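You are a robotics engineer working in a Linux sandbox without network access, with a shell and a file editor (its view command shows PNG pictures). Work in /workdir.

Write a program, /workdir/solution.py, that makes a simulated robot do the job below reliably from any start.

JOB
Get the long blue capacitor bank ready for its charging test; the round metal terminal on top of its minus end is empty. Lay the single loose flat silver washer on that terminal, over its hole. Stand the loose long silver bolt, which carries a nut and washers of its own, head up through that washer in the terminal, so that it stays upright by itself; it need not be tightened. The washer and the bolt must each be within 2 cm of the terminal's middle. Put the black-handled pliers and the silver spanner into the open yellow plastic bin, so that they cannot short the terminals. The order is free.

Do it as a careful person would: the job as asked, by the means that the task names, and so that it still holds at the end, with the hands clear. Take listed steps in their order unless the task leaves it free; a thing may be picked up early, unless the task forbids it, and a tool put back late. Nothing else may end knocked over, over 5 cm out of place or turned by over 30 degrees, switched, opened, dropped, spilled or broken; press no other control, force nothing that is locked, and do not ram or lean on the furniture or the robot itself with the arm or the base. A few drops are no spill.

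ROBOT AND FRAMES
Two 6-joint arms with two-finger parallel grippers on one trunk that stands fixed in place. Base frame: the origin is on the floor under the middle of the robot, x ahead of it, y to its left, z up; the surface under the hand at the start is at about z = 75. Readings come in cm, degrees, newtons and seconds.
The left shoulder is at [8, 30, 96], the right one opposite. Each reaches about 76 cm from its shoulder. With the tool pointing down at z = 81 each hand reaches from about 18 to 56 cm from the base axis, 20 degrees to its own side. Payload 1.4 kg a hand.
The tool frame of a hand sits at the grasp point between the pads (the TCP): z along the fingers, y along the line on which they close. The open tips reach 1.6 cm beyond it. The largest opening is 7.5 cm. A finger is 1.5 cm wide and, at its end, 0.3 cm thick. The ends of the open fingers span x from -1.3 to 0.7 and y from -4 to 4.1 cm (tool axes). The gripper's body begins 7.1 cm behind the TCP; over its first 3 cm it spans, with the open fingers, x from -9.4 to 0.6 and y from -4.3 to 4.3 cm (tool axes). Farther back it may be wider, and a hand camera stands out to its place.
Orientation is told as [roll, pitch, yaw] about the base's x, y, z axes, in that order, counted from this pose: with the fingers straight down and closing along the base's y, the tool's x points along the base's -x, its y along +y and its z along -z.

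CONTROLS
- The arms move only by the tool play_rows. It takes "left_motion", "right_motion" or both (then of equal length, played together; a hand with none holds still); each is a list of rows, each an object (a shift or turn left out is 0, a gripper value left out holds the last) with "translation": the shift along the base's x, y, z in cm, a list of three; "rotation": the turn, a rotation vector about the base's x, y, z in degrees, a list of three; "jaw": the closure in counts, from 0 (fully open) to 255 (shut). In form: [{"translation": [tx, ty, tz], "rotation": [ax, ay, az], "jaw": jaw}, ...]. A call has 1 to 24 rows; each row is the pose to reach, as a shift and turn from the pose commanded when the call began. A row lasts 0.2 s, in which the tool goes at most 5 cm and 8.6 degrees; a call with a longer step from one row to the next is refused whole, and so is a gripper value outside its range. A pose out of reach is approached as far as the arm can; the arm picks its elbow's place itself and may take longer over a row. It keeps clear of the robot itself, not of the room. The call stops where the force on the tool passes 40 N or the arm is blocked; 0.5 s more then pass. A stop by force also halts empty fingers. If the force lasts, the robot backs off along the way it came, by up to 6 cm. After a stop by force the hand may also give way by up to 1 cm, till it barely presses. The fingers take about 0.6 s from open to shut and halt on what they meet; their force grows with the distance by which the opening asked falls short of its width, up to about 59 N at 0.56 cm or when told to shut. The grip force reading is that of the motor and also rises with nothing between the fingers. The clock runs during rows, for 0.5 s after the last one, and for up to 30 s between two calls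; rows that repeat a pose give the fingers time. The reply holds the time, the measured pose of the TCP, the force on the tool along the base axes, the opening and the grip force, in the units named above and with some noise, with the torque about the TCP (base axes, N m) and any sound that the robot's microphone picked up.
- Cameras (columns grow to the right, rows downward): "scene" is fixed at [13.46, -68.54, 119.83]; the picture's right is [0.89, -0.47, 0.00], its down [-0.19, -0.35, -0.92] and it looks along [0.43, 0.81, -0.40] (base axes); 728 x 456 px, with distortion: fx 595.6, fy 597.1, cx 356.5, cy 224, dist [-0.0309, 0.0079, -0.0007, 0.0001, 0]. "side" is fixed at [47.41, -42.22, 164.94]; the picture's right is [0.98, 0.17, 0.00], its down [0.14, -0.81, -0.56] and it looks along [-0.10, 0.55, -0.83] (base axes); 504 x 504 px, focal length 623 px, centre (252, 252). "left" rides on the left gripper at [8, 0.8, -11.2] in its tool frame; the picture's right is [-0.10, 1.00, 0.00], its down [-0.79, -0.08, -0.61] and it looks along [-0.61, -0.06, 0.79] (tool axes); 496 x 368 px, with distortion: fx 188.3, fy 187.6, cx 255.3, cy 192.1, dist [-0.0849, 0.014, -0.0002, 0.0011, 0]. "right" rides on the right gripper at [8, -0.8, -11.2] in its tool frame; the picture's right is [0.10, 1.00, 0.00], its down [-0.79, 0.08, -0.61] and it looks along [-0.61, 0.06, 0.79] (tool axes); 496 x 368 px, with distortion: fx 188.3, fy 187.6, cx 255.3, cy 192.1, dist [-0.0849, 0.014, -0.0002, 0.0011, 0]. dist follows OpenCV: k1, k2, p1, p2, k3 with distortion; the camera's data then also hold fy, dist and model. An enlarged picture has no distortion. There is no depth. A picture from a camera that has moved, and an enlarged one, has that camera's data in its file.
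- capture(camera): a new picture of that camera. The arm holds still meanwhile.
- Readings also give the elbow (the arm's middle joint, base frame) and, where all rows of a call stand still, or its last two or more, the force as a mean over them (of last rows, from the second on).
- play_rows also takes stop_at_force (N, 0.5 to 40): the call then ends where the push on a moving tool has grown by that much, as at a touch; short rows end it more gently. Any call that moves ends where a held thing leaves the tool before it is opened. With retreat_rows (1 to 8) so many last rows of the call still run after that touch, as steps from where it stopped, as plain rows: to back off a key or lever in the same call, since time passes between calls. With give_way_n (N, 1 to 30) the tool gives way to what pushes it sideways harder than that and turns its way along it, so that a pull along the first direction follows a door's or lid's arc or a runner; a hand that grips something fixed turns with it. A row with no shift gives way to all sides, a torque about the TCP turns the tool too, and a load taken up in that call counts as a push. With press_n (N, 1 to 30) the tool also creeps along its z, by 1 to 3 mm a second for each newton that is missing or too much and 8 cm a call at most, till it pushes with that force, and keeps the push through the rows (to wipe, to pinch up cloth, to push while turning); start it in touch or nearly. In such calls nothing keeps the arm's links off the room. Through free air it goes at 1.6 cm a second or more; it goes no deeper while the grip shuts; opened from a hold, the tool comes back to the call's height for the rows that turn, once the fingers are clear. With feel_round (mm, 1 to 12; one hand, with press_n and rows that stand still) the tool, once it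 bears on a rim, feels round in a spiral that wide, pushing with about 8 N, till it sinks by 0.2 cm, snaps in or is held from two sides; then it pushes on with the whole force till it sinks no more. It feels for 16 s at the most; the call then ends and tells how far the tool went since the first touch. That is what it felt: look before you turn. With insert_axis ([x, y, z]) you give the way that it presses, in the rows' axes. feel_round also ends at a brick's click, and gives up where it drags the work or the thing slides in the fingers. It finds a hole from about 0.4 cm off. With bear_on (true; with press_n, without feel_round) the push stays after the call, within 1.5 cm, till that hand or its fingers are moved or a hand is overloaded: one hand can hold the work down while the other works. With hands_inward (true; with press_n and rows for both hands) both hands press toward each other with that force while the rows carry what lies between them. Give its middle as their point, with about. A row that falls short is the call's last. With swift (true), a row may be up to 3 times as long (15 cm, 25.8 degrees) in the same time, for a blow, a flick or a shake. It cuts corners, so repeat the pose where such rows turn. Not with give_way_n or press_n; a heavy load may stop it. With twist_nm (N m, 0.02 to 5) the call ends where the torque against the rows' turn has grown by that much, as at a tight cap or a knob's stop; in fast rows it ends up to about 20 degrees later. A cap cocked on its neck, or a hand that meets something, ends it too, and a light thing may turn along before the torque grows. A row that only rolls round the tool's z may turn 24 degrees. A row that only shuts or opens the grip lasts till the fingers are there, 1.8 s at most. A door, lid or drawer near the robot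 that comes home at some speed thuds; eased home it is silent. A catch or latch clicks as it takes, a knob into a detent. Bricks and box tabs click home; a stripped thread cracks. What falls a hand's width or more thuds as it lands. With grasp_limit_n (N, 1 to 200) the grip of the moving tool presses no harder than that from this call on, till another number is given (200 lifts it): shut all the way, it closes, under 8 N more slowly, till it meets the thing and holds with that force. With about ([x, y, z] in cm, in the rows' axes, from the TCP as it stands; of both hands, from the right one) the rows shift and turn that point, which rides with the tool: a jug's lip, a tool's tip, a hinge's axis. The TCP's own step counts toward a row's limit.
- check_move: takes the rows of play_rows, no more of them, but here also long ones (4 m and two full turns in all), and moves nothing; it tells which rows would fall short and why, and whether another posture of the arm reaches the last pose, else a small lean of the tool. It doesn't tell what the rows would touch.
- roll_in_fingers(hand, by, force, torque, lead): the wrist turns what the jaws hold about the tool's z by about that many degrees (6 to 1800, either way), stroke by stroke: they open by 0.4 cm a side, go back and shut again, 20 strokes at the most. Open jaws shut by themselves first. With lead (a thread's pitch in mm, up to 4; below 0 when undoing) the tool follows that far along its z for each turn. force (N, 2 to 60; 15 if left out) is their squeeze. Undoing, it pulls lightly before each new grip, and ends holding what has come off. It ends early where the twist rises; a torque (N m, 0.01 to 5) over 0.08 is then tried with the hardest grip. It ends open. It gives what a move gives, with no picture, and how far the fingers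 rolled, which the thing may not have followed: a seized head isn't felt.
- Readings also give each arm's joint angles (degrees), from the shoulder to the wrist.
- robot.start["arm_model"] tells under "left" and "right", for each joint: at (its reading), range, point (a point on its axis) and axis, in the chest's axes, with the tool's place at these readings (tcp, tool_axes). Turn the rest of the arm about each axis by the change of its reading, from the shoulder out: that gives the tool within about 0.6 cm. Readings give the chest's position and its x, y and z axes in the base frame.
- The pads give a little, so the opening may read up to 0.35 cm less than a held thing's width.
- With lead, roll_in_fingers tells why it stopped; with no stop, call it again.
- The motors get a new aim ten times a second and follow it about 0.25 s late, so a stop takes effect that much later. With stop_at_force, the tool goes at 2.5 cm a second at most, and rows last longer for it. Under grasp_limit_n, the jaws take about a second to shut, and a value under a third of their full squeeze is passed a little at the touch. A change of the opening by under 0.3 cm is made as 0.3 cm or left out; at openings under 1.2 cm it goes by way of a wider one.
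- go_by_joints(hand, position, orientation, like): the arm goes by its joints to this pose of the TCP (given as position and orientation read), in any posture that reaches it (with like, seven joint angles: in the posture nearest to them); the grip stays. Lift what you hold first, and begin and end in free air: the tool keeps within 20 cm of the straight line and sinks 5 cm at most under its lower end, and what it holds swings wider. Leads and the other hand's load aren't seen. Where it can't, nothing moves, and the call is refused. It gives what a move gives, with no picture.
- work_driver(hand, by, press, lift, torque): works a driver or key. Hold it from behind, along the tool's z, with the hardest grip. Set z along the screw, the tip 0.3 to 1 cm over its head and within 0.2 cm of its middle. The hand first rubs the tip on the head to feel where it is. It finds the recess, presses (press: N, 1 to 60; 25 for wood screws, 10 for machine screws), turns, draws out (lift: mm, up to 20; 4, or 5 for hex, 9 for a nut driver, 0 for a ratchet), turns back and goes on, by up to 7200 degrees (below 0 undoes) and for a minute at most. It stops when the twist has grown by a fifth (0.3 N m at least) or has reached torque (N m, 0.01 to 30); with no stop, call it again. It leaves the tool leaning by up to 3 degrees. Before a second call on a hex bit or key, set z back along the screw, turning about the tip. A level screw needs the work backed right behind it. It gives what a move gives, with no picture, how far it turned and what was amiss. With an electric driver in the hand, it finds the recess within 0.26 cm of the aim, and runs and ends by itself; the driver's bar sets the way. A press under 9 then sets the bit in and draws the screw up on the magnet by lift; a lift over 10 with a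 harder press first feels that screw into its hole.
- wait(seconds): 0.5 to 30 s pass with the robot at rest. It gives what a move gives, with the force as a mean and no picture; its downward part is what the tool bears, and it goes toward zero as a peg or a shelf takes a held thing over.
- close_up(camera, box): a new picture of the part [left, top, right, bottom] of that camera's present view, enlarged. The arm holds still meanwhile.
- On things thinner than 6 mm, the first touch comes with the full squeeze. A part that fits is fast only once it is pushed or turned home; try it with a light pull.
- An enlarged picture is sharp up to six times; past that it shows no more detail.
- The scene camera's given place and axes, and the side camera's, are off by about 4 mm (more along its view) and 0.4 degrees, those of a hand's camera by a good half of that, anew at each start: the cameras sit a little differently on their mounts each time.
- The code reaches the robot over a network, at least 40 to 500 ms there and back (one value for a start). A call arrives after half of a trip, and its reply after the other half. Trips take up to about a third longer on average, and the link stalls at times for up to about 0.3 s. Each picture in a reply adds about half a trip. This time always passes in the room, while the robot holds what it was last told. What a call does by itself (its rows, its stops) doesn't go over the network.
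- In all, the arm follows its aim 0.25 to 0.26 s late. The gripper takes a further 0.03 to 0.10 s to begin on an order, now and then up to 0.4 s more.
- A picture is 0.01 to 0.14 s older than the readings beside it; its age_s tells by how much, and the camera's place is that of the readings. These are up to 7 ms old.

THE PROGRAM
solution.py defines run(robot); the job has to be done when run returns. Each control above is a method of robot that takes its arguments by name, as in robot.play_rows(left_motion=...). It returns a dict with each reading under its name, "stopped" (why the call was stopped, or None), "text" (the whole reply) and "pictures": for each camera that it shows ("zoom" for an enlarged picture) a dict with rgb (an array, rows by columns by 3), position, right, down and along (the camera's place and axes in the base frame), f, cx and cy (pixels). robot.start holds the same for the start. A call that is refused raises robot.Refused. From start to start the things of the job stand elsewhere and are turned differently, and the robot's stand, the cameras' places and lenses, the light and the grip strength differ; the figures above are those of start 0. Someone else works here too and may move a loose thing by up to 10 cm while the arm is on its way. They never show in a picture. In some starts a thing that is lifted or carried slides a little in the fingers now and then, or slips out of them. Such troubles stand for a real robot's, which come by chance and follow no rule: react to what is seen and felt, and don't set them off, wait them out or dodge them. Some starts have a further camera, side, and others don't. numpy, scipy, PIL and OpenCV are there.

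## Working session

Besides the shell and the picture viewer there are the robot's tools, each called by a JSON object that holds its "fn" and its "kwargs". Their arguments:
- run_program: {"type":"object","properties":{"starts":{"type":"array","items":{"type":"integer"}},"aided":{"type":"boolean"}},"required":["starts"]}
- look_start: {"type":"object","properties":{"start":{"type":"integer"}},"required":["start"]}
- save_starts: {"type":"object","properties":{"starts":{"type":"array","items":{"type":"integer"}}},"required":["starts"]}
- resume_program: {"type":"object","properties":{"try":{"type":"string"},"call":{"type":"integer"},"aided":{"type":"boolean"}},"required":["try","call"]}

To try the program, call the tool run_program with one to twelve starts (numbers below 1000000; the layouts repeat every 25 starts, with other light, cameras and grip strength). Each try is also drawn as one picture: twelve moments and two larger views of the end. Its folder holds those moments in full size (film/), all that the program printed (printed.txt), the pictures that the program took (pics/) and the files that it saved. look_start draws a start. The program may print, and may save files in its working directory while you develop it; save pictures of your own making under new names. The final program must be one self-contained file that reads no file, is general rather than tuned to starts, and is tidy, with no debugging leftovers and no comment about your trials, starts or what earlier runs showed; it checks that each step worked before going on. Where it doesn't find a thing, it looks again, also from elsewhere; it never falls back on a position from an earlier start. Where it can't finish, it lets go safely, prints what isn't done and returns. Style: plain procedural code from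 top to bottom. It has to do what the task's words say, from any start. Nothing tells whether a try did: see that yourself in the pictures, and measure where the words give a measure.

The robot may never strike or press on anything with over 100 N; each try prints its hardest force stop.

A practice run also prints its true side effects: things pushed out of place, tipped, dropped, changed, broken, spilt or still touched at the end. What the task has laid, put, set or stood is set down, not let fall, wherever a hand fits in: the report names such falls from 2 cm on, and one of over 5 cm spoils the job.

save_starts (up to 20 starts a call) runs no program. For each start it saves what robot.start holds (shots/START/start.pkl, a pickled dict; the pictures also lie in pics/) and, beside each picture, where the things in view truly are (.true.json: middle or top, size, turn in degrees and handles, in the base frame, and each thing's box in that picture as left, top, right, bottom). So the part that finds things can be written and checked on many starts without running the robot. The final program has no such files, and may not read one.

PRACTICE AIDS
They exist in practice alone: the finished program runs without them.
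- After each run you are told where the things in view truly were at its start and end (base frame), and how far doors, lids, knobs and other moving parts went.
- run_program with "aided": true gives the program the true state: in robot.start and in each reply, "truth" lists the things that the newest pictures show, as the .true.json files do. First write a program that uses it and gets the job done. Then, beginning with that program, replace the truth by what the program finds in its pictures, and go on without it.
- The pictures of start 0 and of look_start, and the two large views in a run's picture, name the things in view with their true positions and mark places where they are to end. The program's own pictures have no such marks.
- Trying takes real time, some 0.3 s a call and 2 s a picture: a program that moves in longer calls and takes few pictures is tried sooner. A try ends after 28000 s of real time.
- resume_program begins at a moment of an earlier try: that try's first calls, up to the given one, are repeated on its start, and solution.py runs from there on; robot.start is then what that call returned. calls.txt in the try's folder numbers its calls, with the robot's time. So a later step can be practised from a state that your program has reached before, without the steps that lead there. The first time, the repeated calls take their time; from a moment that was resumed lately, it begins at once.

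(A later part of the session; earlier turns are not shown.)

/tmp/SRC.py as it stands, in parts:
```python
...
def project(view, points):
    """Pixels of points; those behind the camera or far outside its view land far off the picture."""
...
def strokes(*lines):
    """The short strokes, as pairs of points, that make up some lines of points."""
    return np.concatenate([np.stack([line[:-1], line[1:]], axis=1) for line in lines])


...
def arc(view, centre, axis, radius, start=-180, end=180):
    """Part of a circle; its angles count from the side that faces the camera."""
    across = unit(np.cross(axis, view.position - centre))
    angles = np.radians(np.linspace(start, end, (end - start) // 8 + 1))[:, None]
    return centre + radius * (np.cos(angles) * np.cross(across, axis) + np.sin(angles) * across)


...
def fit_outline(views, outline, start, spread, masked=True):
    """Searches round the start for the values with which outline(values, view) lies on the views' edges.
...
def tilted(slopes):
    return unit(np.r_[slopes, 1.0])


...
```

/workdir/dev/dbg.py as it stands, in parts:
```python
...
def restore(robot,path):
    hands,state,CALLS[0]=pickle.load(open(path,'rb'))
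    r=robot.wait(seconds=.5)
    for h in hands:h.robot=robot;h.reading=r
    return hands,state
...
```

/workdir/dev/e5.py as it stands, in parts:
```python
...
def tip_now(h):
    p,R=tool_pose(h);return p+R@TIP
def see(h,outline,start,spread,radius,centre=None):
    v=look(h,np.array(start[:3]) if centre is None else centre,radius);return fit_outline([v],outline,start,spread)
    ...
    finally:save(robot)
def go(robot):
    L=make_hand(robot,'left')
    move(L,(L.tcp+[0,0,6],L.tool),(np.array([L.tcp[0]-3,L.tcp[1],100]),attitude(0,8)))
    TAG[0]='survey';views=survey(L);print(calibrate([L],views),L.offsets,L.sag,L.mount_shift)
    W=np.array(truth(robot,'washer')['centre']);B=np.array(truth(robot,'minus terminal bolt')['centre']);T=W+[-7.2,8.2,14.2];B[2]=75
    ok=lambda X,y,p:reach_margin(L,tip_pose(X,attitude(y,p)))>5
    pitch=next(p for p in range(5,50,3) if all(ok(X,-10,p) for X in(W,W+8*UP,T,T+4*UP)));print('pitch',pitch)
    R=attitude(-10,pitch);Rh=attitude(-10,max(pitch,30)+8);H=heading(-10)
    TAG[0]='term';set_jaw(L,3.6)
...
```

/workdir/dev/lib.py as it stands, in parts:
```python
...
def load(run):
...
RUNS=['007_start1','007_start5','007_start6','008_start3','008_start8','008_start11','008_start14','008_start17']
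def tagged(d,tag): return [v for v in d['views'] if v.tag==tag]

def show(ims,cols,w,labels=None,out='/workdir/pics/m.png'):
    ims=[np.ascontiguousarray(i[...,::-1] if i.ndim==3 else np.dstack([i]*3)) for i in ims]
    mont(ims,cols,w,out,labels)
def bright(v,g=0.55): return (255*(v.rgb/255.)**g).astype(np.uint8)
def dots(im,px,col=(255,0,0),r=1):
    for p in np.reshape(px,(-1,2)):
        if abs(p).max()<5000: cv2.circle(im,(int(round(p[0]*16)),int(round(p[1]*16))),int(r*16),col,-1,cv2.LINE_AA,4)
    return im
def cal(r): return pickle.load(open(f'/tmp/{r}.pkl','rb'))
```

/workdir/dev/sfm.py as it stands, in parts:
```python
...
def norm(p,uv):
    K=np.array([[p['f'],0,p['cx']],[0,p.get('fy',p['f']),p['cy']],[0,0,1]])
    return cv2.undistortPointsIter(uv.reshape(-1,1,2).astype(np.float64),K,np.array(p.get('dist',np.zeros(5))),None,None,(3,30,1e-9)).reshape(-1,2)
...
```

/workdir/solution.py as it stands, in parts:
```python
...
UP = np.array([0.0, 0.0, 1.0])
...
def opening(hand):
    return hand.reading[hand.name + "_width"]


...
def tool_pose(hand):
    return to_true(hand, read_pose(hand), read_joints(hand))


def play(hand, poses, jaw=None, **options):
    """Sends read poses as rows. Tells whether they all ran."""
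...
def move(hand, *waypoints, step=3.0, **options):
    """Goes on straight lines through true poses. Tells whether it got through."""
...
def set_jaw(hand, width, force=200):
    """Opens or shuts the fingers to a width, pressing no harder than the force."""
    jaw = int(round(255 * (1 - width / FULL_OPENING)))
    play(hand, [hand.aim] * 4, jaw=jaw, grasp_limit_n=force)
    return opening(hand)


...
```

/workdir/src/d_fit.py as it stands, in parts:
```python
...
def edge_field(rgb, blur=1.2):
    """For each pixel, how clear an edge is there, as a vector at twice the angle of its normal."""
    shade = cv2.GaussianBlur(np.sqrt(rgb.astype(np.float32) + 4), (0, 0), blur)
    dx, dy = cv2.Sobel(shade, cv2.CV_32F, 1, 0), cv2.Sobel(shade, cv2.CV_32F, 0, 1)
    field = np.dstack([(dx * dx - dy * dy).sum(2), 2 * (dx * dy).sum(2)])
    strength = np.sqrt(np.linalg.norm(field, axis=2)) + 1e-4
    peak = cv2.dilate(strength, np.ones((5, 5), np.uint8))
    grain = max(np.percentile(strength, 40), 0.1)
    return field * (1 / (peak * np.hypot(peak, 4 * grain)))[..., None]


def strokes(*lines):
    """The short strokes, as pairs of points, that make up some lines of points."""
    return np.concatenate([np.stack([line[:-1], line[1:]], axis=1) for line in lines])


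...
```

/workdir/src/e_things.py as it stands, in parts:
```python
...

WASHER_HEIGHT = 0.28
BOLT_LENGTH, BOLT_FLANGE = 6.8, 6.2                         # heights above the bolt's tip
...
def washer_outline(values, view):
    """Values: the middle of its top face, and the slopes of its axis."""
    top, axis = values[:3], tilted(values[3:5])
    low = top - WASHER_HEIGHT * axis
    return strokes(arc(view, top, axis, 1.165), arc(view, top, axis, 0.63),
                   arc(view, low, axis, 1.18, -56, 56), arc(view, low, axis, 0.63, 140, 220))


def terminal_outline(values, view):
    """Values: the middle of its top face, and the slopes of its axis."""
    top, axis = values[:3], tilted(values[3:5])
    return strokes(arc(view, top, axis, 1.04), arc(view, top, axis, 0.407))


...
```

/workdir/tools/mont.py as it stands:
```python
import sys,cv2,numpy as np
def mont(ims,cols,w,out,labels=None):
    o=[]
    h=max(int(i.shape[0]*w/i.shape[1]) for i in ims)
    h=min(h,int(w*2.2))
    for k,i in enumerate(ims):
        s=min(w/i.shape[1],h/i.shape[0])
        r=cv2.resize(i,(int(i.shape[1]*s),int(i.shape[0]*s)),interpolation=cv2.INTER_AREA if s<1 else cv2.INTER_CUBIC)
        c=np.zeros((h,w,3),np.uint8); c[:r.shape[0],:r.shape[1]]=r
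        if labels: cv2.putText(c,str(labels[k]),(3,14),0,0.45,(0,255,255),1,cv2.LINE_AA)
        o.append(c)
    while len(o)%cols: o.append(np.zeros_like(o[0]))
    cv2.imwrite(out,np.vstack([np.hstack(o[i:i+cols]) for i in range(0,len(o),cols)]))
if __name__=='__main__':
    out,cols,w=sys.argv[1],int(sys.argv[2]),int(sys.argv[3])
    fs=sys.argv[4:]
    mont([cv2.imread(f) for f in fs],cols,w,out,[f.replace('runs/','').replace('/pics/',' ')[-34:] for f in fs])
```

View /workdir/pics/m.png

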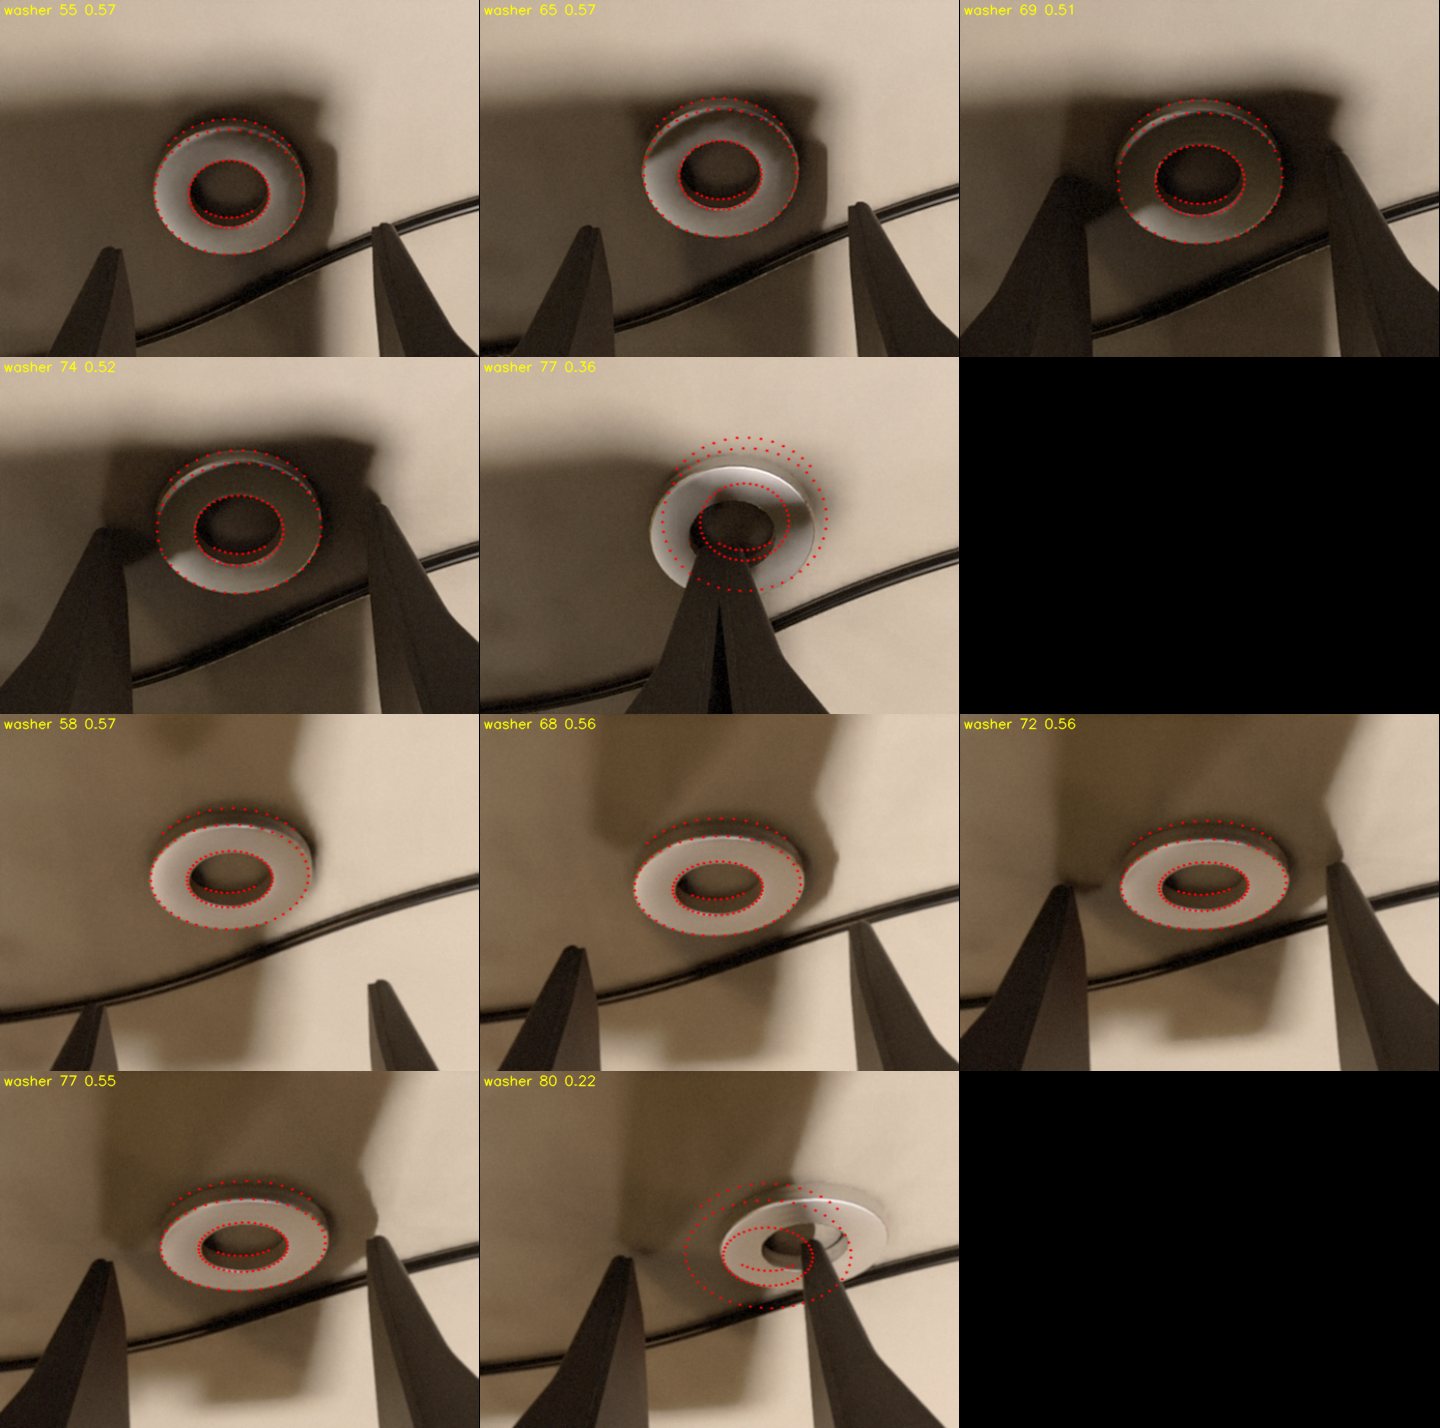

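```bash
cd /workdir; python3 - <<'EOF'
s=open('dev/e5.py').read()
open('dev/h.py','w').write(s[:s.index('def go(robot)')])
EOF
cat > mk.sh <<'EOF'
#!/bin/bash
cd /workdir; cat src/[a-y]_*.py dev/dbg.py dev/h.py dev/$1.py > solution.py
EOF
cat > dev/e6.py <<'EOF'
def go(robot):
    run_='009_start1' if robot.start['left_position'][0]<52 else '009_start3'
    (L,),S=restore(robot,f'/workdir/runs/{run_}/at_washer.pkl');w=S['w'];TAG[0]='washer'
    a=L.aim;z0=w[:3].copy()
    for k in range(1,9):
        play(L,[(a[0]-.2*k*UP,a[1])]*2);print(k,tip_now(L)-z0,L.reading['left_ft_force'])
    w,q=see(L,washer_outline,w,[.15,.15,.15,.01,.01],2.5);print('tip-w',tip_now(L)-w[:3],q)
    for width,f in((3,5),(2.6,5),(0,5),(0,12)):
        print('width',set_jaw(L,width,f),L.reading['left_gripper_force'],tip_now(L)-z0,L.reading['left_ft_force'])
        w,q=see(L,washer_outline,w,[.15,.15,.15,.05,.05],2.5);print('   washer',w[:3]-z0,w[3:],round(q,2),'tip-w',tip_now(L)-w[:3])
    p,Q=tool_pose(L);held=Q.T@(w[:3]-p);print(held)
    move(L,(p+3*UP,Q),step=1);p,Q=tool_pose(L)
    w,q=see(L,washer_outline,np.r_[p+Q@held,0,0],[.15,.15,.15,.1,.1],2.5);p,Q=tool_pose(L);held=Q.T@(w[:3]-p);print('held',held,w[3:],q,opening(L))
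EOF
./mk.sh e6
```

```text
(no output)
```

{"fn": "resume_program", "kwargs": {"try": "009_start1", "call": 74}}

```text
start 1: the program ran to its end; ended at 114 s after 27 calls; force stops 0; side effects: washer is still touched; picture: runs/010_start1/film.png
truly, at the start (base frame, cm): washer middle [48.0, 5.0, 75.1], turned -90.0 degrees; supercapacitor bank middle [38.5, 29.9, 82.1], turned -82.0 degrees; minus terminal bolt middle [29.0, 20.0, 78.4], turned -90.0 degrees; pliers middle [33.8, 5.1, 75.6], turned 81.0 degrees; parts bin middle [48.0, -17.0, 81.2], turned -90.0 degrees; spanner middle [28.6, -18.1, 75.4], turned 84.0 degrees; marker pen middle [42.0, -39.0, 75.9], turned 7.0 degrees; minus terminal nut middle [29.0, 20.0, 76.5], turned to 90.0 degrees (shut 0.0, open 12470.0); minus terminal washer middle [29.0, 20.0, 75.8], slid to -0.02 (shut 0.0, open 4.3); plus terminal washer middle [36.3, 45.6, 89.4], slid to -0.0 (shut 0.0, open 2.7); plus spring washer middle [36.3, 45.6, 89.6], slid to 0.03 (shut 0.0, open 2.8); plus terminal nut middle [36.3, 45.6, 90.0], turned to 90.0 degrees (shut 0.0, open 7862.0); plus terminal bolt middle [36.3, 45.6, 91.1], turned -82.0 degrees; glass fuse middle [52.0, -28.5, 75.3], turned -65.0 degrees; pen middle [40.0, -46.0, 75.5], turned -6.0 degrees; ceramic fuse middle [56.0, -29.7, 75.3], turned -105.0 degrees
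truly, at the end (base frame, cm): washer middle [47.6, 5.1, 77.0], turned -90.0 degrees; supercapacitor bank middle [38.5, 29.9, 82.1], turned -82.0 degrees; minus terminal bolt middle [29.0, 20.0, 78.4], turned -90.0 degrees; pliers middle [33.8, 5.1, 75.6], turned 81.0 degrees; parts bin middle [48.0, -17.0, 81.2], turned -90.0 degrees; spanner middle [28.6, -18.1, 75.4], turned 84.0 degrees; black clip lead middle [53.8, 9.0, 75.2]; black alligator clip middle [40.9, -0.7, 75.6], turned 137.0 degrees; black alligator clip lever middle [40.2, -1.0, 75.6], turned to -0.0 degrees (shut 0.0, open 38.0); black banana plug middle [55.1, 18.2, 78.3], turned -97.0 degrees; marker pen middle [42.0, -39.0, 75.9], turned 7.0 degrees; red banana plug middle [55.4, 20.1, 78.3], turned -97.0 degrees; pliers handle middle [31.7, 5.3, 75.6], turned to 5.0 degrees (shut 0.0, open 34.0); multimeter range dial middle [59.4, 18.7, 78.4], turned to 54.0 degrees (shut 0.0, open 180.0); glass fuse middle [52.0, -28.5, 75.3], turned -65.0 degrees; multimeter middle [61.1, 18.5, 76.6], turned -97.0 degrees
truly, parts that move: minus terminal nut turns from 0 (shut) to 12470 (open) degrees: 90 at the start, 90 to 90 on the way, 90 at the end; minus terminal washer slides from 0 (shut) to 43 (open) mm: -0.2 at the start, -0.2 to -0.2 on the way, -0.2 at the end; plus terminal washer slides from 0 (shut) to 27 (open) mm: -0 at the start, -0 to -0 on the way, -0 at the end; plus spring washer slides from 0 (shut) to 28 (open) mm: 0.3 at the start, 0.3 to 0.3 on the way, 0.3 at the end; plus terminal nut turns from 0 (shut) to 7862 (open) degrees: 90 at the start, 90 to 90 on the way, 90 at the end; pliers handle turns from 0 (shut) to 34 (open) degrees: 5 at the start, 5 to 5 on the way, 5 at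 the end; black alligator clip lever turns from 0 (shut) to 38 (open) degrees: -0 at the start, -0 to -0 on the way, -0 at the end; multimeter range dial turns from 0 (shut) to 180 (open) degrees: 54 at the start, 54 to 54 on the way, 54 at the end
1 [-0.03  0.07 -0.28] [-0.6, 1.2, 0.3]
2 [ 0.01  0.01 -0.31] [-1.5, 0.6, 2.5]
3 [ 0.11  0.   -0.34] [-2.8, 2.4, 1.9]
4 [ 0.2  -0.09 -0.4 ] [-0.5, 1.3, 1.9]
5 [ 0.2  -0.07 -0.43] [-0.7, 0.2, 3.0]
6 [ 0.21 -0.07 -0.44] [-1.0, 1.6, 3.4]
7 [ 0.22 -0.07 -0.45] [0.0, 0.6, 3.8]
8 [ 0.2  -0.09 -0.47] [-2.3, 1.5, 4.0]
tip-w [ 0.14 -0.08 -0.29] 0.5098296024559251
width 3.03 0.6 [ 0.23 -0.19 -0.48] [-1.0, 0.6, 5.4]
   washer [ 0.16 -0.02 -0.3 ] [0.03 0.05] 0.51 tip-w [ 0.07 -0.17 -0.18]
width 2.65 1.4 [ 0.24 -0.21 -0.47] [0.3, -0.6, 5.2]
   washer [ 0.15 -0.06 -0.3 ] [0.03 0.04] 0.55 tip-w [ 0.09 -0.15 -0.17]
width 2.31 3.9 [ 0.25 -0.22 -0.47] [0.9, 0.5, 4.2]
   washer [ 0.07 -0.19 -0.21] [0.02 0.01] 0.54 tip-w [ 0.18 -0.03 -0.26]
width 2.28 9.4 [ 0.26 -0.22 -0.47] [0.8, -0.2, 4.5]
   washer [ 0.09 -0.19 -0.22] [0.02 0.03] 0.57 tip-w [ 0.17 -0.03 -0.25]
[0.63 0.   1.34]
held [ 0.59 -0.03  1.44] [-0.   -0.02] 0.5199627457699411 2.28
```

{"fn": "resume_program", "kwargs": {"try": "009_start3", "call": 77}}

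```text
start 3: the program ran to its end; ended at 121 s after 26 calls; force stops 0; side effects: washer is still touched; picture: runs/011_start3/film.png
truly, at the start (base frame, cm): washer middle [58.0, 10.0, 75.1], turned -90.0 degrees; supercapacitor bank middle [48.5, 34.9, 82.1], turned -82.0 degrees; minus terminal bolt middle [39.0, 25.0, 78.4], turned -90.0 degrees; pliers middle [43.8, 10.1, 75.6], turned 81.0 degrees; parts bin middle [58.0, -12.0, 81.2], turned -90.0 degrees; spanner middle [38.2, -10.0, 75.4], turned 83.0 degrees; minus terminal nut middle [39.0, 25.0, 76.5], turned to 90.0 degrees (shut 0.0, open 12470.0); minus terminal washer middle [39.0, 25.0, 75.8], slid to -0.02 (shut 0.0, open 4.3); marker pen middle [52.0, -34.0, 75.9], turned 7.0 degrees; pen middle [50.0, -41.0, 75.5], turned -6.0 degrees; plus terminal washer middle [46.3, 50.6, 89.4], slid to -0.0 (shut 0.0, open 2.7); plus spring washer middle [46.3, 50.6, 89.6], slid to 0.03 (shut 0.0, open 2.8); plus terminal nut middle [46.3, 50.6, 90.0], turned to 90.0 degrees (shut 0.0, open 7862.0); plus terminal bolt middle [46.3, 50.6, 91.1], turned -82.0 degrees; adapter minus wire middle [58.0, 36.6, 75.2]; pliers handle middle [41.7, 10.3, 75.6], turned to 5.0 degrees (shut 0.0, open 34.0)
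truly, at the end (base frame, cm): washer middle [57.7, 9.9, 76.7], turned -91.0 degrees; supercapacitor bank middle [48.5, 34.9, 82.1], turned -82.0 degrees; minus terminal bolt middle [39.0, 25.0, 78.4], turned -90.0 degrees; pliers middle [43.8, 10.1, 75.6], turned 81.0 degrees; parts bin middle [58.0, -12.0, 81.2], turned -90.0 degrees; spanner middle [38.2, -10.0, 75.4], turned 83.0 degrees; black clip lead middle [63.7, 14.3, 75.2]; black alligator clip middle [50.9, 4.3, 75.6], turned 138.0 degrees; black alligator clip lever middle [50.2, 4.0, 75.6], turned to -0.0 degrees (shut 0.0, open 38.0); black banana plug middle [65.1, 23.2, 78.3], turned -97.0 degrees; pliers handle middle [41.7, 10.3, 75.6], turned to 5.0 degrees (shut 0.0, open 34.0); red banana plug middle [65.4, 25.1, 78.3], turned -97.0 degrees; marker pen middle [52.0, -34.0, 75.9], turned 7.0 degrees; multimeter range dial middle [69.4, 23.7, 78.4], turned to 54.0 degrees (shut 0.0, open 180.0); multimeter middle [71.1, 23.5, 76.6], turned -97.0 degrees; pen middle [50.0, -41.0, 75.5], turned -6.0 degrees
truly, parts that move: minus terminal nut turns from 0 (shut) to 12470 (open) degrees: 90 at the start, 90 to 90 on the way, 90 at the end; minus terminal washer slides from 0 (shut) to 43 (open) mm: -0.2 at the start, -0.2 to -0.2 on the way, -0.2 at the end; plus terminal washer slides from 0 (shut) to 27 (open) mm: -0 at the start, -0 to -0 on the way, -0 at the end; plus spring washer slides from 0 (shut) to 28 (open) mm: 0.3 at the start, 0.3 to 0.3 on the way, 0.3 at the end; plus terminal nut turns from 0 (shut) to 7862 (open) degrees: 90 at the start, 90 to 90 on the way, 90 at the end; pliers handle turns from 0 (shut) to 34 (open) degrees: 5 at the start, 5 to 5 on the way, 5 at the end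; black alligator clip lever turns from 0 (shut) to 38 (open) degrees: -0 at the start, -0 to -0 on the way, -0 at the end; multimeter range dial turns from 0 (shut) to 180 (open) degrees: 54 at the start, 54 to 54 on the way, 54 at the end
1 [-0.   -0.09 -0.08] [-0.7, -0.4, 0.8]
2 [ 0.03 -0.07 -0.09] [-2.3, 1.7, 1.0]
3 [ 0.09 -0.12 -0.17] [-1.0, 0.8, 2.7]
4 [ 0.09 -0.12 -0.21] [-0.2, 1.2, 2.4]
5 [ 0.08 -0.13 -0.23] [-1.6, 0.9, 2.5]
6 [ 0.08 -0.13 -0.23] [-2.1, 1.0, 3.0]
7 [ 0.07 -0.13 -0.24] [-2.4, 1.7, 4.5]
8 [ 0.06 -0.13 -0.25] [-1.9, 0.4, 4.8]
tip-w [ 0.11 -0.13 -0.2 ] 0.5366718071413135
width 2.98 0.2 [ 0.14 -0.27 -0.25] [-2.4, 0.1, 5.2]
   washer [ 0.17 -0.04 -0.18] [0.   0.02] 0.55 tip-w [-0.02 -0.23 -0.08]
width 2.67 0.2 [ 0.17 -0.27 -0.26] [-1.3, 0.5, 5.1]
   washer [ 0.29 -0.18 -0.25] [-0.    0.02] 0.56 tip-w [-0.12 -0.09 -0.01]
width 2.26 7.5 [ 0.52 -0.34 -0.25] [-3.7, 1.2, 2.9]
   washer [ 0.61 -0.37 -0.25] [-0.    0.01] 0.59 tip-w [-0.09  0.05 -0.  ]
width 2.26 8.1 [ 0.52 -0.33 -0.25] [-4.0, 0.5, 4.3]
   washer [ 0.67 -0.38 -0.28] [-0.01  0.01] 0.59 tip-w [-0.15  0.06  0.02]
[ 0.35 -0.03  1.69]
held [ 0.53 -0.03  1.44] [0.02 0.01] 0.5537182366445371 2.26
```

```bash
cd /workdir; cat > /tmp/a.py <<'EOF'
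exec(open('/workdir/dev/lib.py').read())
ims=[]
for r,idx in(('010_start1',[0,4,5]),('011_start3',[0,4,5])):
    d=load(r)
    for i in idx:
        v=d['views'][i];c=v.fits[0][3].mean(0).astype(int);x0,y0=c[0]-110,c[1]-85
        im=cv2.resize(bright(v,.6)[y0:y0+170,x0:x0+220],None,fx=2.7,fy=2.7,interpolation=cv2.INTER_CUBIC)
        ims.append(dots(im,(v.fits[0][3][::2]-[x0,y0]+.5)*2.7-.5,r=1.2))
show(ims,3,594)
EOF
python3 /tmp/a.py
```

```text
(no output)
```

View /workdir/pics/m.png

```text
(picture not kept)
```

```bash
cd /workdir; cat > /tmp/a.py <<'EOF'
exec(open('/workdir/dev/lib.py').read())
np.set_printoptions(precision=3)
# far R, near R, near h, low R, low h, in near r, in far r, in far h, in low r, in low h
M=np.array([1.19,1.19,.02,1.2,.26,.62,.63,.02,.62,.26])
def wo(x,M,v):
    top,ax=x[:3],tilted(x[3:5])
    return strokes(arc(v,top,ax,M[0],88,272),arc(v,top-M[2]*ax,ax,M[1],-72,72),arc(v,top-M[4]*ax,ax,M[3],-88,88),arc(v,top,ax,M[5],-88,88),arc(v,top-M[7]*ax,ax,M[6],112,248),arc(v,top-M[9]*ax,ax,M[8],132,228))
G=[]
for r in RUNS:
    d=cal(r)
    for v,tag,x in d['obs'][1:3]: v.x=np.r_[x[:3],0,0];v.r=r;v.W=np.array(d['T']['washer']['centre']);G.append(v)
for r,sl in(('009_start1',slice(0,5)),('009_start3',slice(0,5)),('010_start1',slice(0,6)),('011_start3',slice(0,6))):
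    for v in tagged(load(r),'washer')[sl]: v.x=v.fits[0][1];v.r=r;v.W=np.array([48,5,75.1] if r[-1]=='1' else [58,10,75.1]);G.append(v)
for it in range(3):
    for v in G: v.x,v.q=fit_outline([v],lambda x,v:wo(x,M,v),v.x,[.2,.2,.2,.015,.015])
    for idx in([1,2],[3,4],[5],[6,7],[8,9]):
        def f(x,v):
            m=M.copy();m[idx]=x;return wo(v.x,m,v)
        M[idx],q=fit_outline(G,f,M[idx],[.012]*len(idx))
    print(M,q)
np.set_printoptions(precision=2)
last=None
for v in G:
    if v.r!=last:print();print(v.r,end=' ')
    last=v.r;print(v.x[:3]-v.W,'%.2f'%v.q,end=' ')
EOF
python3 /tmp/a.py
```

```text
[1.19  1.19  0.021 1.202 0.25  0.621 0.632 0.023 0.623 0.255] 0.5985616358774466
[1.19  1.19  0.024 1.204 0.244 0.622 0.634 0.024 0.623 0.253] 0.6033234594629188
[1.19  1.187 0.027 1.205 0.241 0.621 0.634 0.024 0.624 0.252] 0.605661179243089

007_start1 [ 0.45  0.57 -0.67] 0.43 [0.3  0.37 0.15] 0.58 
007_start5 [-0.16  0.45  0.26] 0.48 [0.27 0.33 0.11] 0.62 
007_start6 [ 0.04  0.33 -0.35] 0.48 [0.23 0.16 0.05] 0.64 
008_start3 [ 0.73  0.01 -0.33] 0.47 [ 0.52 -0.01  0.02] 0.58 
008_start8 [ 0.31  0.23 -0.58] 0.41 [ 0.28  0.12 -0.04] 0.64 
008_start11 [ 0.01  0.45 -0.45] 0.47 [ 0.04  0.29 -0.04] 0.65 
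008_start14 [ 0.12  0.42 -0.24] 0.48 [0.16 0.31 0.07] 0.70 
008_start17 [ 0.48  0.5  -0.82] 0.46 [0.24 0.38 0.14] 0.63 
009_start1 [ 0.03  0.04 -0.54] 0.43 [-0.06 -0.14  0.06] 0.71 [-0.44  0.1   0.39] 0.37 [-0.14 -0.18  0.1 ] 0.65 [-0.14 -0.21  0.04] 0.66 
009_start3 [ 0.48 -0.29  0.13] 0.53 [ 0.35 -0.37 -0.03] 0.69 [ 0.25 -0.39  0.01] 0.74 [ 0.25 -0.33 -0.03] 0.76 [ 0.26 -0.31 -0.05] 0.76 
010_start1 [-0.11 -0.22 -0.08] 0.61 [-0.09 -0.2  -0.1 ] 0.62 [-0.13 -0.23 -0.04] 0.62 [-0.12 -0.39 -0.09] 0.61 [-0.11 -0.38 -0.09] 0.62 [-0.52 -0.15  2.06] 0.52 
011_start3 [ 0.16 -0.31 -0.05] 0.76 [ 0.14 -0.29 -0.05] 0.75 [ 0.12 -0.4  -0.05] 0.75 [ 0.46 -0.59 -0.06] 0.76 [ 0.45 -0.59 -0.04] 0.75 [ 0.02 -0.42  1.64] 0.61 
```

```bash
cd /workdir; python3 - <<'EOF'
s=open('src/e_things.py').read()
i=s.index('    low = top - WASHER_HEIGHT');j=s.index('def terminal_outline')
s=s[:i]+'''    rounded, low = top - 0.025 * axis, top - WASHER_HEIGHT * axis
    return strokes(arc(view, top, axis, 1.19, 88, 272), arc(view, rounded, axis, 1.187, -72, 72),
                   arc(view, low, axis, 1.203, -88, 88), arc(view, top, axis, 0.621, -88, 88),
                   arc(view, rounded, axis, 0.634, 112, 248), arc(view, low, axis, 0.624, 132, 228))


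'''+s[j:]
s=s.replace("WASHER_HEIGHT = 0.28","WASHER_HEIGHT = 0.25")
open('src/e_things.py','w').write(s)
EOF
cat > /tmp/a.py <<'EOF'
exec(open('/workdir/dev/lib.py').read())
ims=[];lab=[]
G=[(cal(r)['obs'][1][0],np.r_[cal(r)['obs'][2][2][:3],0,0]) for r in RUNS[:3]]+[(v,np.r_[47.9,4.85,75.2,0,0]) for v in tagged(load('009_start1'),'washer')[0:3:2]]
G.append((cal(RUNS[7])['obs'][1][0],np.r_[cal(RUNS[7])['obs'][2][2][:3],0,0]))
for v,x0 in G:
    x,q=fit_outline([v],washer_outline,x0,[.3,.3,.3,.01,.01]);print(x-x0,q)
    px=project(v,washer_outline(x,v).mean(1));c=px.mean(0).astype(int);x0,y0=c[0]-90,c[1]-75
    im=cv2.resize(bright(v,.8)[y0:y0+150,x0:x0+180],None,fx=2.7,fy=2.7,interpolation=cv2.INTER_CUBIC)
    ims.append(dots(im,(px[::2]-[x0,y0]+.5)*2.7-.5,r=1.2))
show(ims,3,486)
EOF
python3 /tmp/a.py
```

```text
[-0.3   0.14 -0.08  0.01 -0.01] 0.43437935557306345
[-0.37  0.14 -0.05  0.01 -0.  ] 0.4703523358339329
[-0.32  0.18 -0.19  0.01 -0.01] 0.47396639032526316
[ 0.09  0.19 -0.53  0.   -0.  ] 0.42540088365527917
[-0.37  0.26  0.33 -0.02 -0.02] 0.363082004280036
[-0.21  0.08 -0.19 -0.    0.01] 0.4556130036762329
```

View /workdir/pics/m.png

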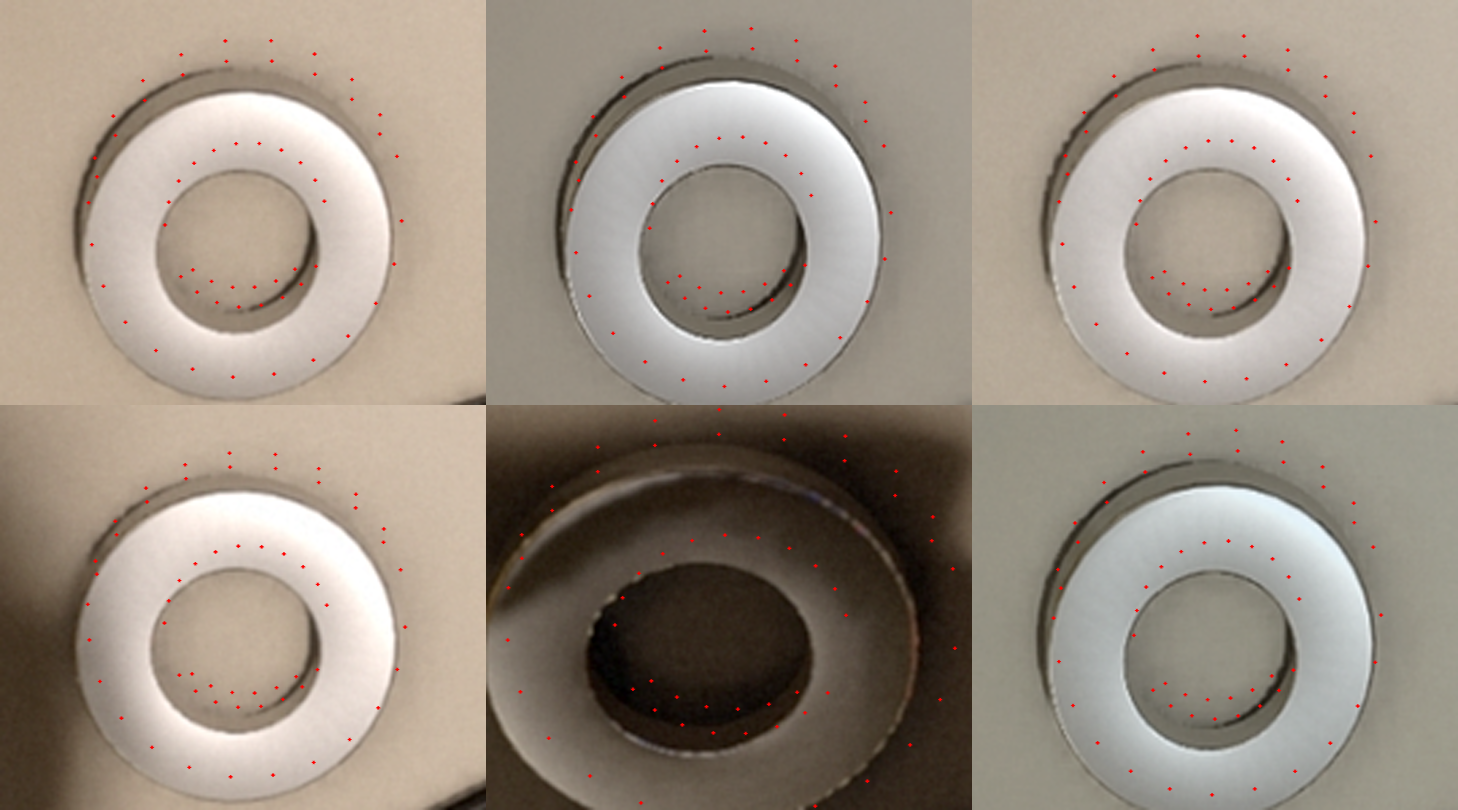

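```bash
cd /workdir; cat > dev/fittest.py <<'EOF'
exec(open('/workdir/dev/lib.py').read())
import time
G=[]
for r in RUNS:
    d=cal(r);o=d['obs'];w=o[2][2][:3];t=o[4][2][:3]
    G+=[('w',v,washer_outline,np.r_[w,0,0],[.4,.4,.25,.01,.01]) for v,_,_ in o[1:3]]+[('t',v,terminal_outline,np.r_[t,0,0],[.4,.4,.25,.01,.01]) for v,_,_ in o[3:]]
    B=np.array(d['T']['minus terminal bolt']['centre']);B[2]=75
    G+=[('b',tagged(d,'bolt')[2],bolt_outline,np.r_[B,0,0,0],[.4,.4,.25,.015,.015,20])]
for r,W in(('009_start1',[47.9,4.85,75.2]),('009_start3',[58.25,9.65,75.1])):
    G+=[('w',v,washer_outline,np.r_[W,0,0],[.4,.4,.25,.01,.01]) for v in tagged(load(r),'washer')[:5]]
def make(size,k,floor,blur=1.2):
    def edge_field(rgb):
        shade = cv2.GaussianBlur(np.sqrt(rgb.astype(np.float32) + 4), (0, 0), blur)
        dx, dy = cv2.Sobel(shade, cv2.CV_32F, 1, 0), cv2.Sobel(shade, cv2.CV_32F, 0, 1)
        field = np.dstack([(dx * dx - dy * dy).sum(2), 2 * (dx * dy).sum(2)])
        strength = np.sqrt(np.linalg.norm(field, axis=2)) + 1e-4
        ridge = cv2.morphologyEx(strength, cv2.MORPH_TOPHAT, np.ones((size,size), np.uint8)) + 1e-4
        peak = cv2.dilate(ridge, np.ones((5, 5), np.uint8))
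        grain = max(np.percentile(strength, 40), floor)
        return field * ((ridge/strength)**2 / (peak * np.hypot(peak, k * grain)))[..., None]
    return edge_field
rng=np.random.default_rng(1)
for par in eval(sys.argv[1]):
    if par:edge_field=make(*par)
    bad={'w':0,'t':0,'b':0};Q={'w':[],'t':[],'b':[]};sd=[];t=time.time();wrong=[]
    for kind,v,f,x0,sp in G:
        res=[fit_outline([v],f,x0+rng.normal(size=len(sp))*np.array(sp)*.9,sp) for k in range(4)]
        b=max(res,key=lambda a:a[1]);Q[kind].append(b[1])
        for x,q in res:
            e=np.linalg.norm(x[:3]-b[0][:3])
            if e>.15:bad[kind]+=1;wrong.append(q/b[1])
            else:sd.append(e)
    print(par,bad,{k:np.percentile(q,[0,50]) for k,q in Q.items()},'rms %.3f'%np.sqrt(np.mean(np.square(sd))),np.array(wrong),round(time.time()-t))
EOF
python3 dev/fittest.py "[None,(7,4,.1),(7,8,.1),(9,8,.1),(9,8,.2)]"
```

```text
None {'w': 12, 't': 3, 'b': 0} {'w': array([0.43, 0.61]), 't': array([0.67, 0.76]), 'b': array([0.66, 0.69])} rms 0.037 [0.99 1.   0.84 1.   0.98 0.79 0.79 0.91 0.96 0.89 0.97 0.97 0.99 0.66 0.64] 20
(7, 4, 0.1) {'w': 9, 't': 1, 'b': 0} {'w': array([0.45, 0.59]), 't': array([0.61, 0.72]), 'b': array([0.6 , 0.65])} rms 0.037 [1.   1.   1.   0.98 0.98 0.98 0.96 0.98 0.98 0.9 ] 19
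(7, 8, 0.1) {'w': 3, 't': 1, 'b': 0} {'w': array([0.43, 0.56]), 't': array([0.58, 0.71]), 'b': array([0.58, 0.64])} rms 0.031 [0.98 0.98 0.98 0.92] 19
(9, 8, 0.1) {'w': 1, 't': 1, 'b': 0} {'w': array([0.45, 0.57]), 't': array([0.61, 0.73]), 'b': array([0.6 , 0.66])} rms 0.034 [0.97 0.92] 20
(9, 8, 0.2) {'w': 0, 't': 3, 'b': 0} {'w': array([0.45, 0.57]), 't': array([0.61, 0.73]), 'b': array([0.6 , 0.66])} rms 0.032 [0.92 0.92 0.92] 18
```

```bash
cd /workdir; python3 - <<'EOF'
s=open('src/d_fit.py').read()
i=s.index('    peak = cv2.dilate(strength');j=s.index('def strokes')
s=s[:i]+'''    ridge = cv2.morphologyEx(strength, cv2.MORPH_TOPHAT, np.ones((9, 9), np.uint8)) + 1e-4
    peak = cv2.dilate(ridge, np.ones((5, 5), np.uint8))
    grain = max(np.percentile(strength, 40), 0.15)
    return field * ((ridge / strength) ** 2 / (peak * np.hypot(peak, 8 * grain)))[..., None]


'''+s[j:]
open('src/d_fit.py','w').write(s)
EOF
python3 /tmp/a.py
```

```text
[ 0.04  0.06 -0.28 -0.    0.01] 0.45273270553522615
[-0.12  0.05 -0.12 -0.    0.02] 0.4503967910957602
[-0.14  0.09 -0.12 -0.    0.01] 0.4587033581014952
[ 0.14  0.09 -0.32  0.02  0.01] 0.46047729078460375
[ 0.01 -0.02 -0.11  0.01  0.  ] 0.6046435152898254
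[-0.06  0.01 -0.05 -0.    0.01] 0.45899383893068985
```

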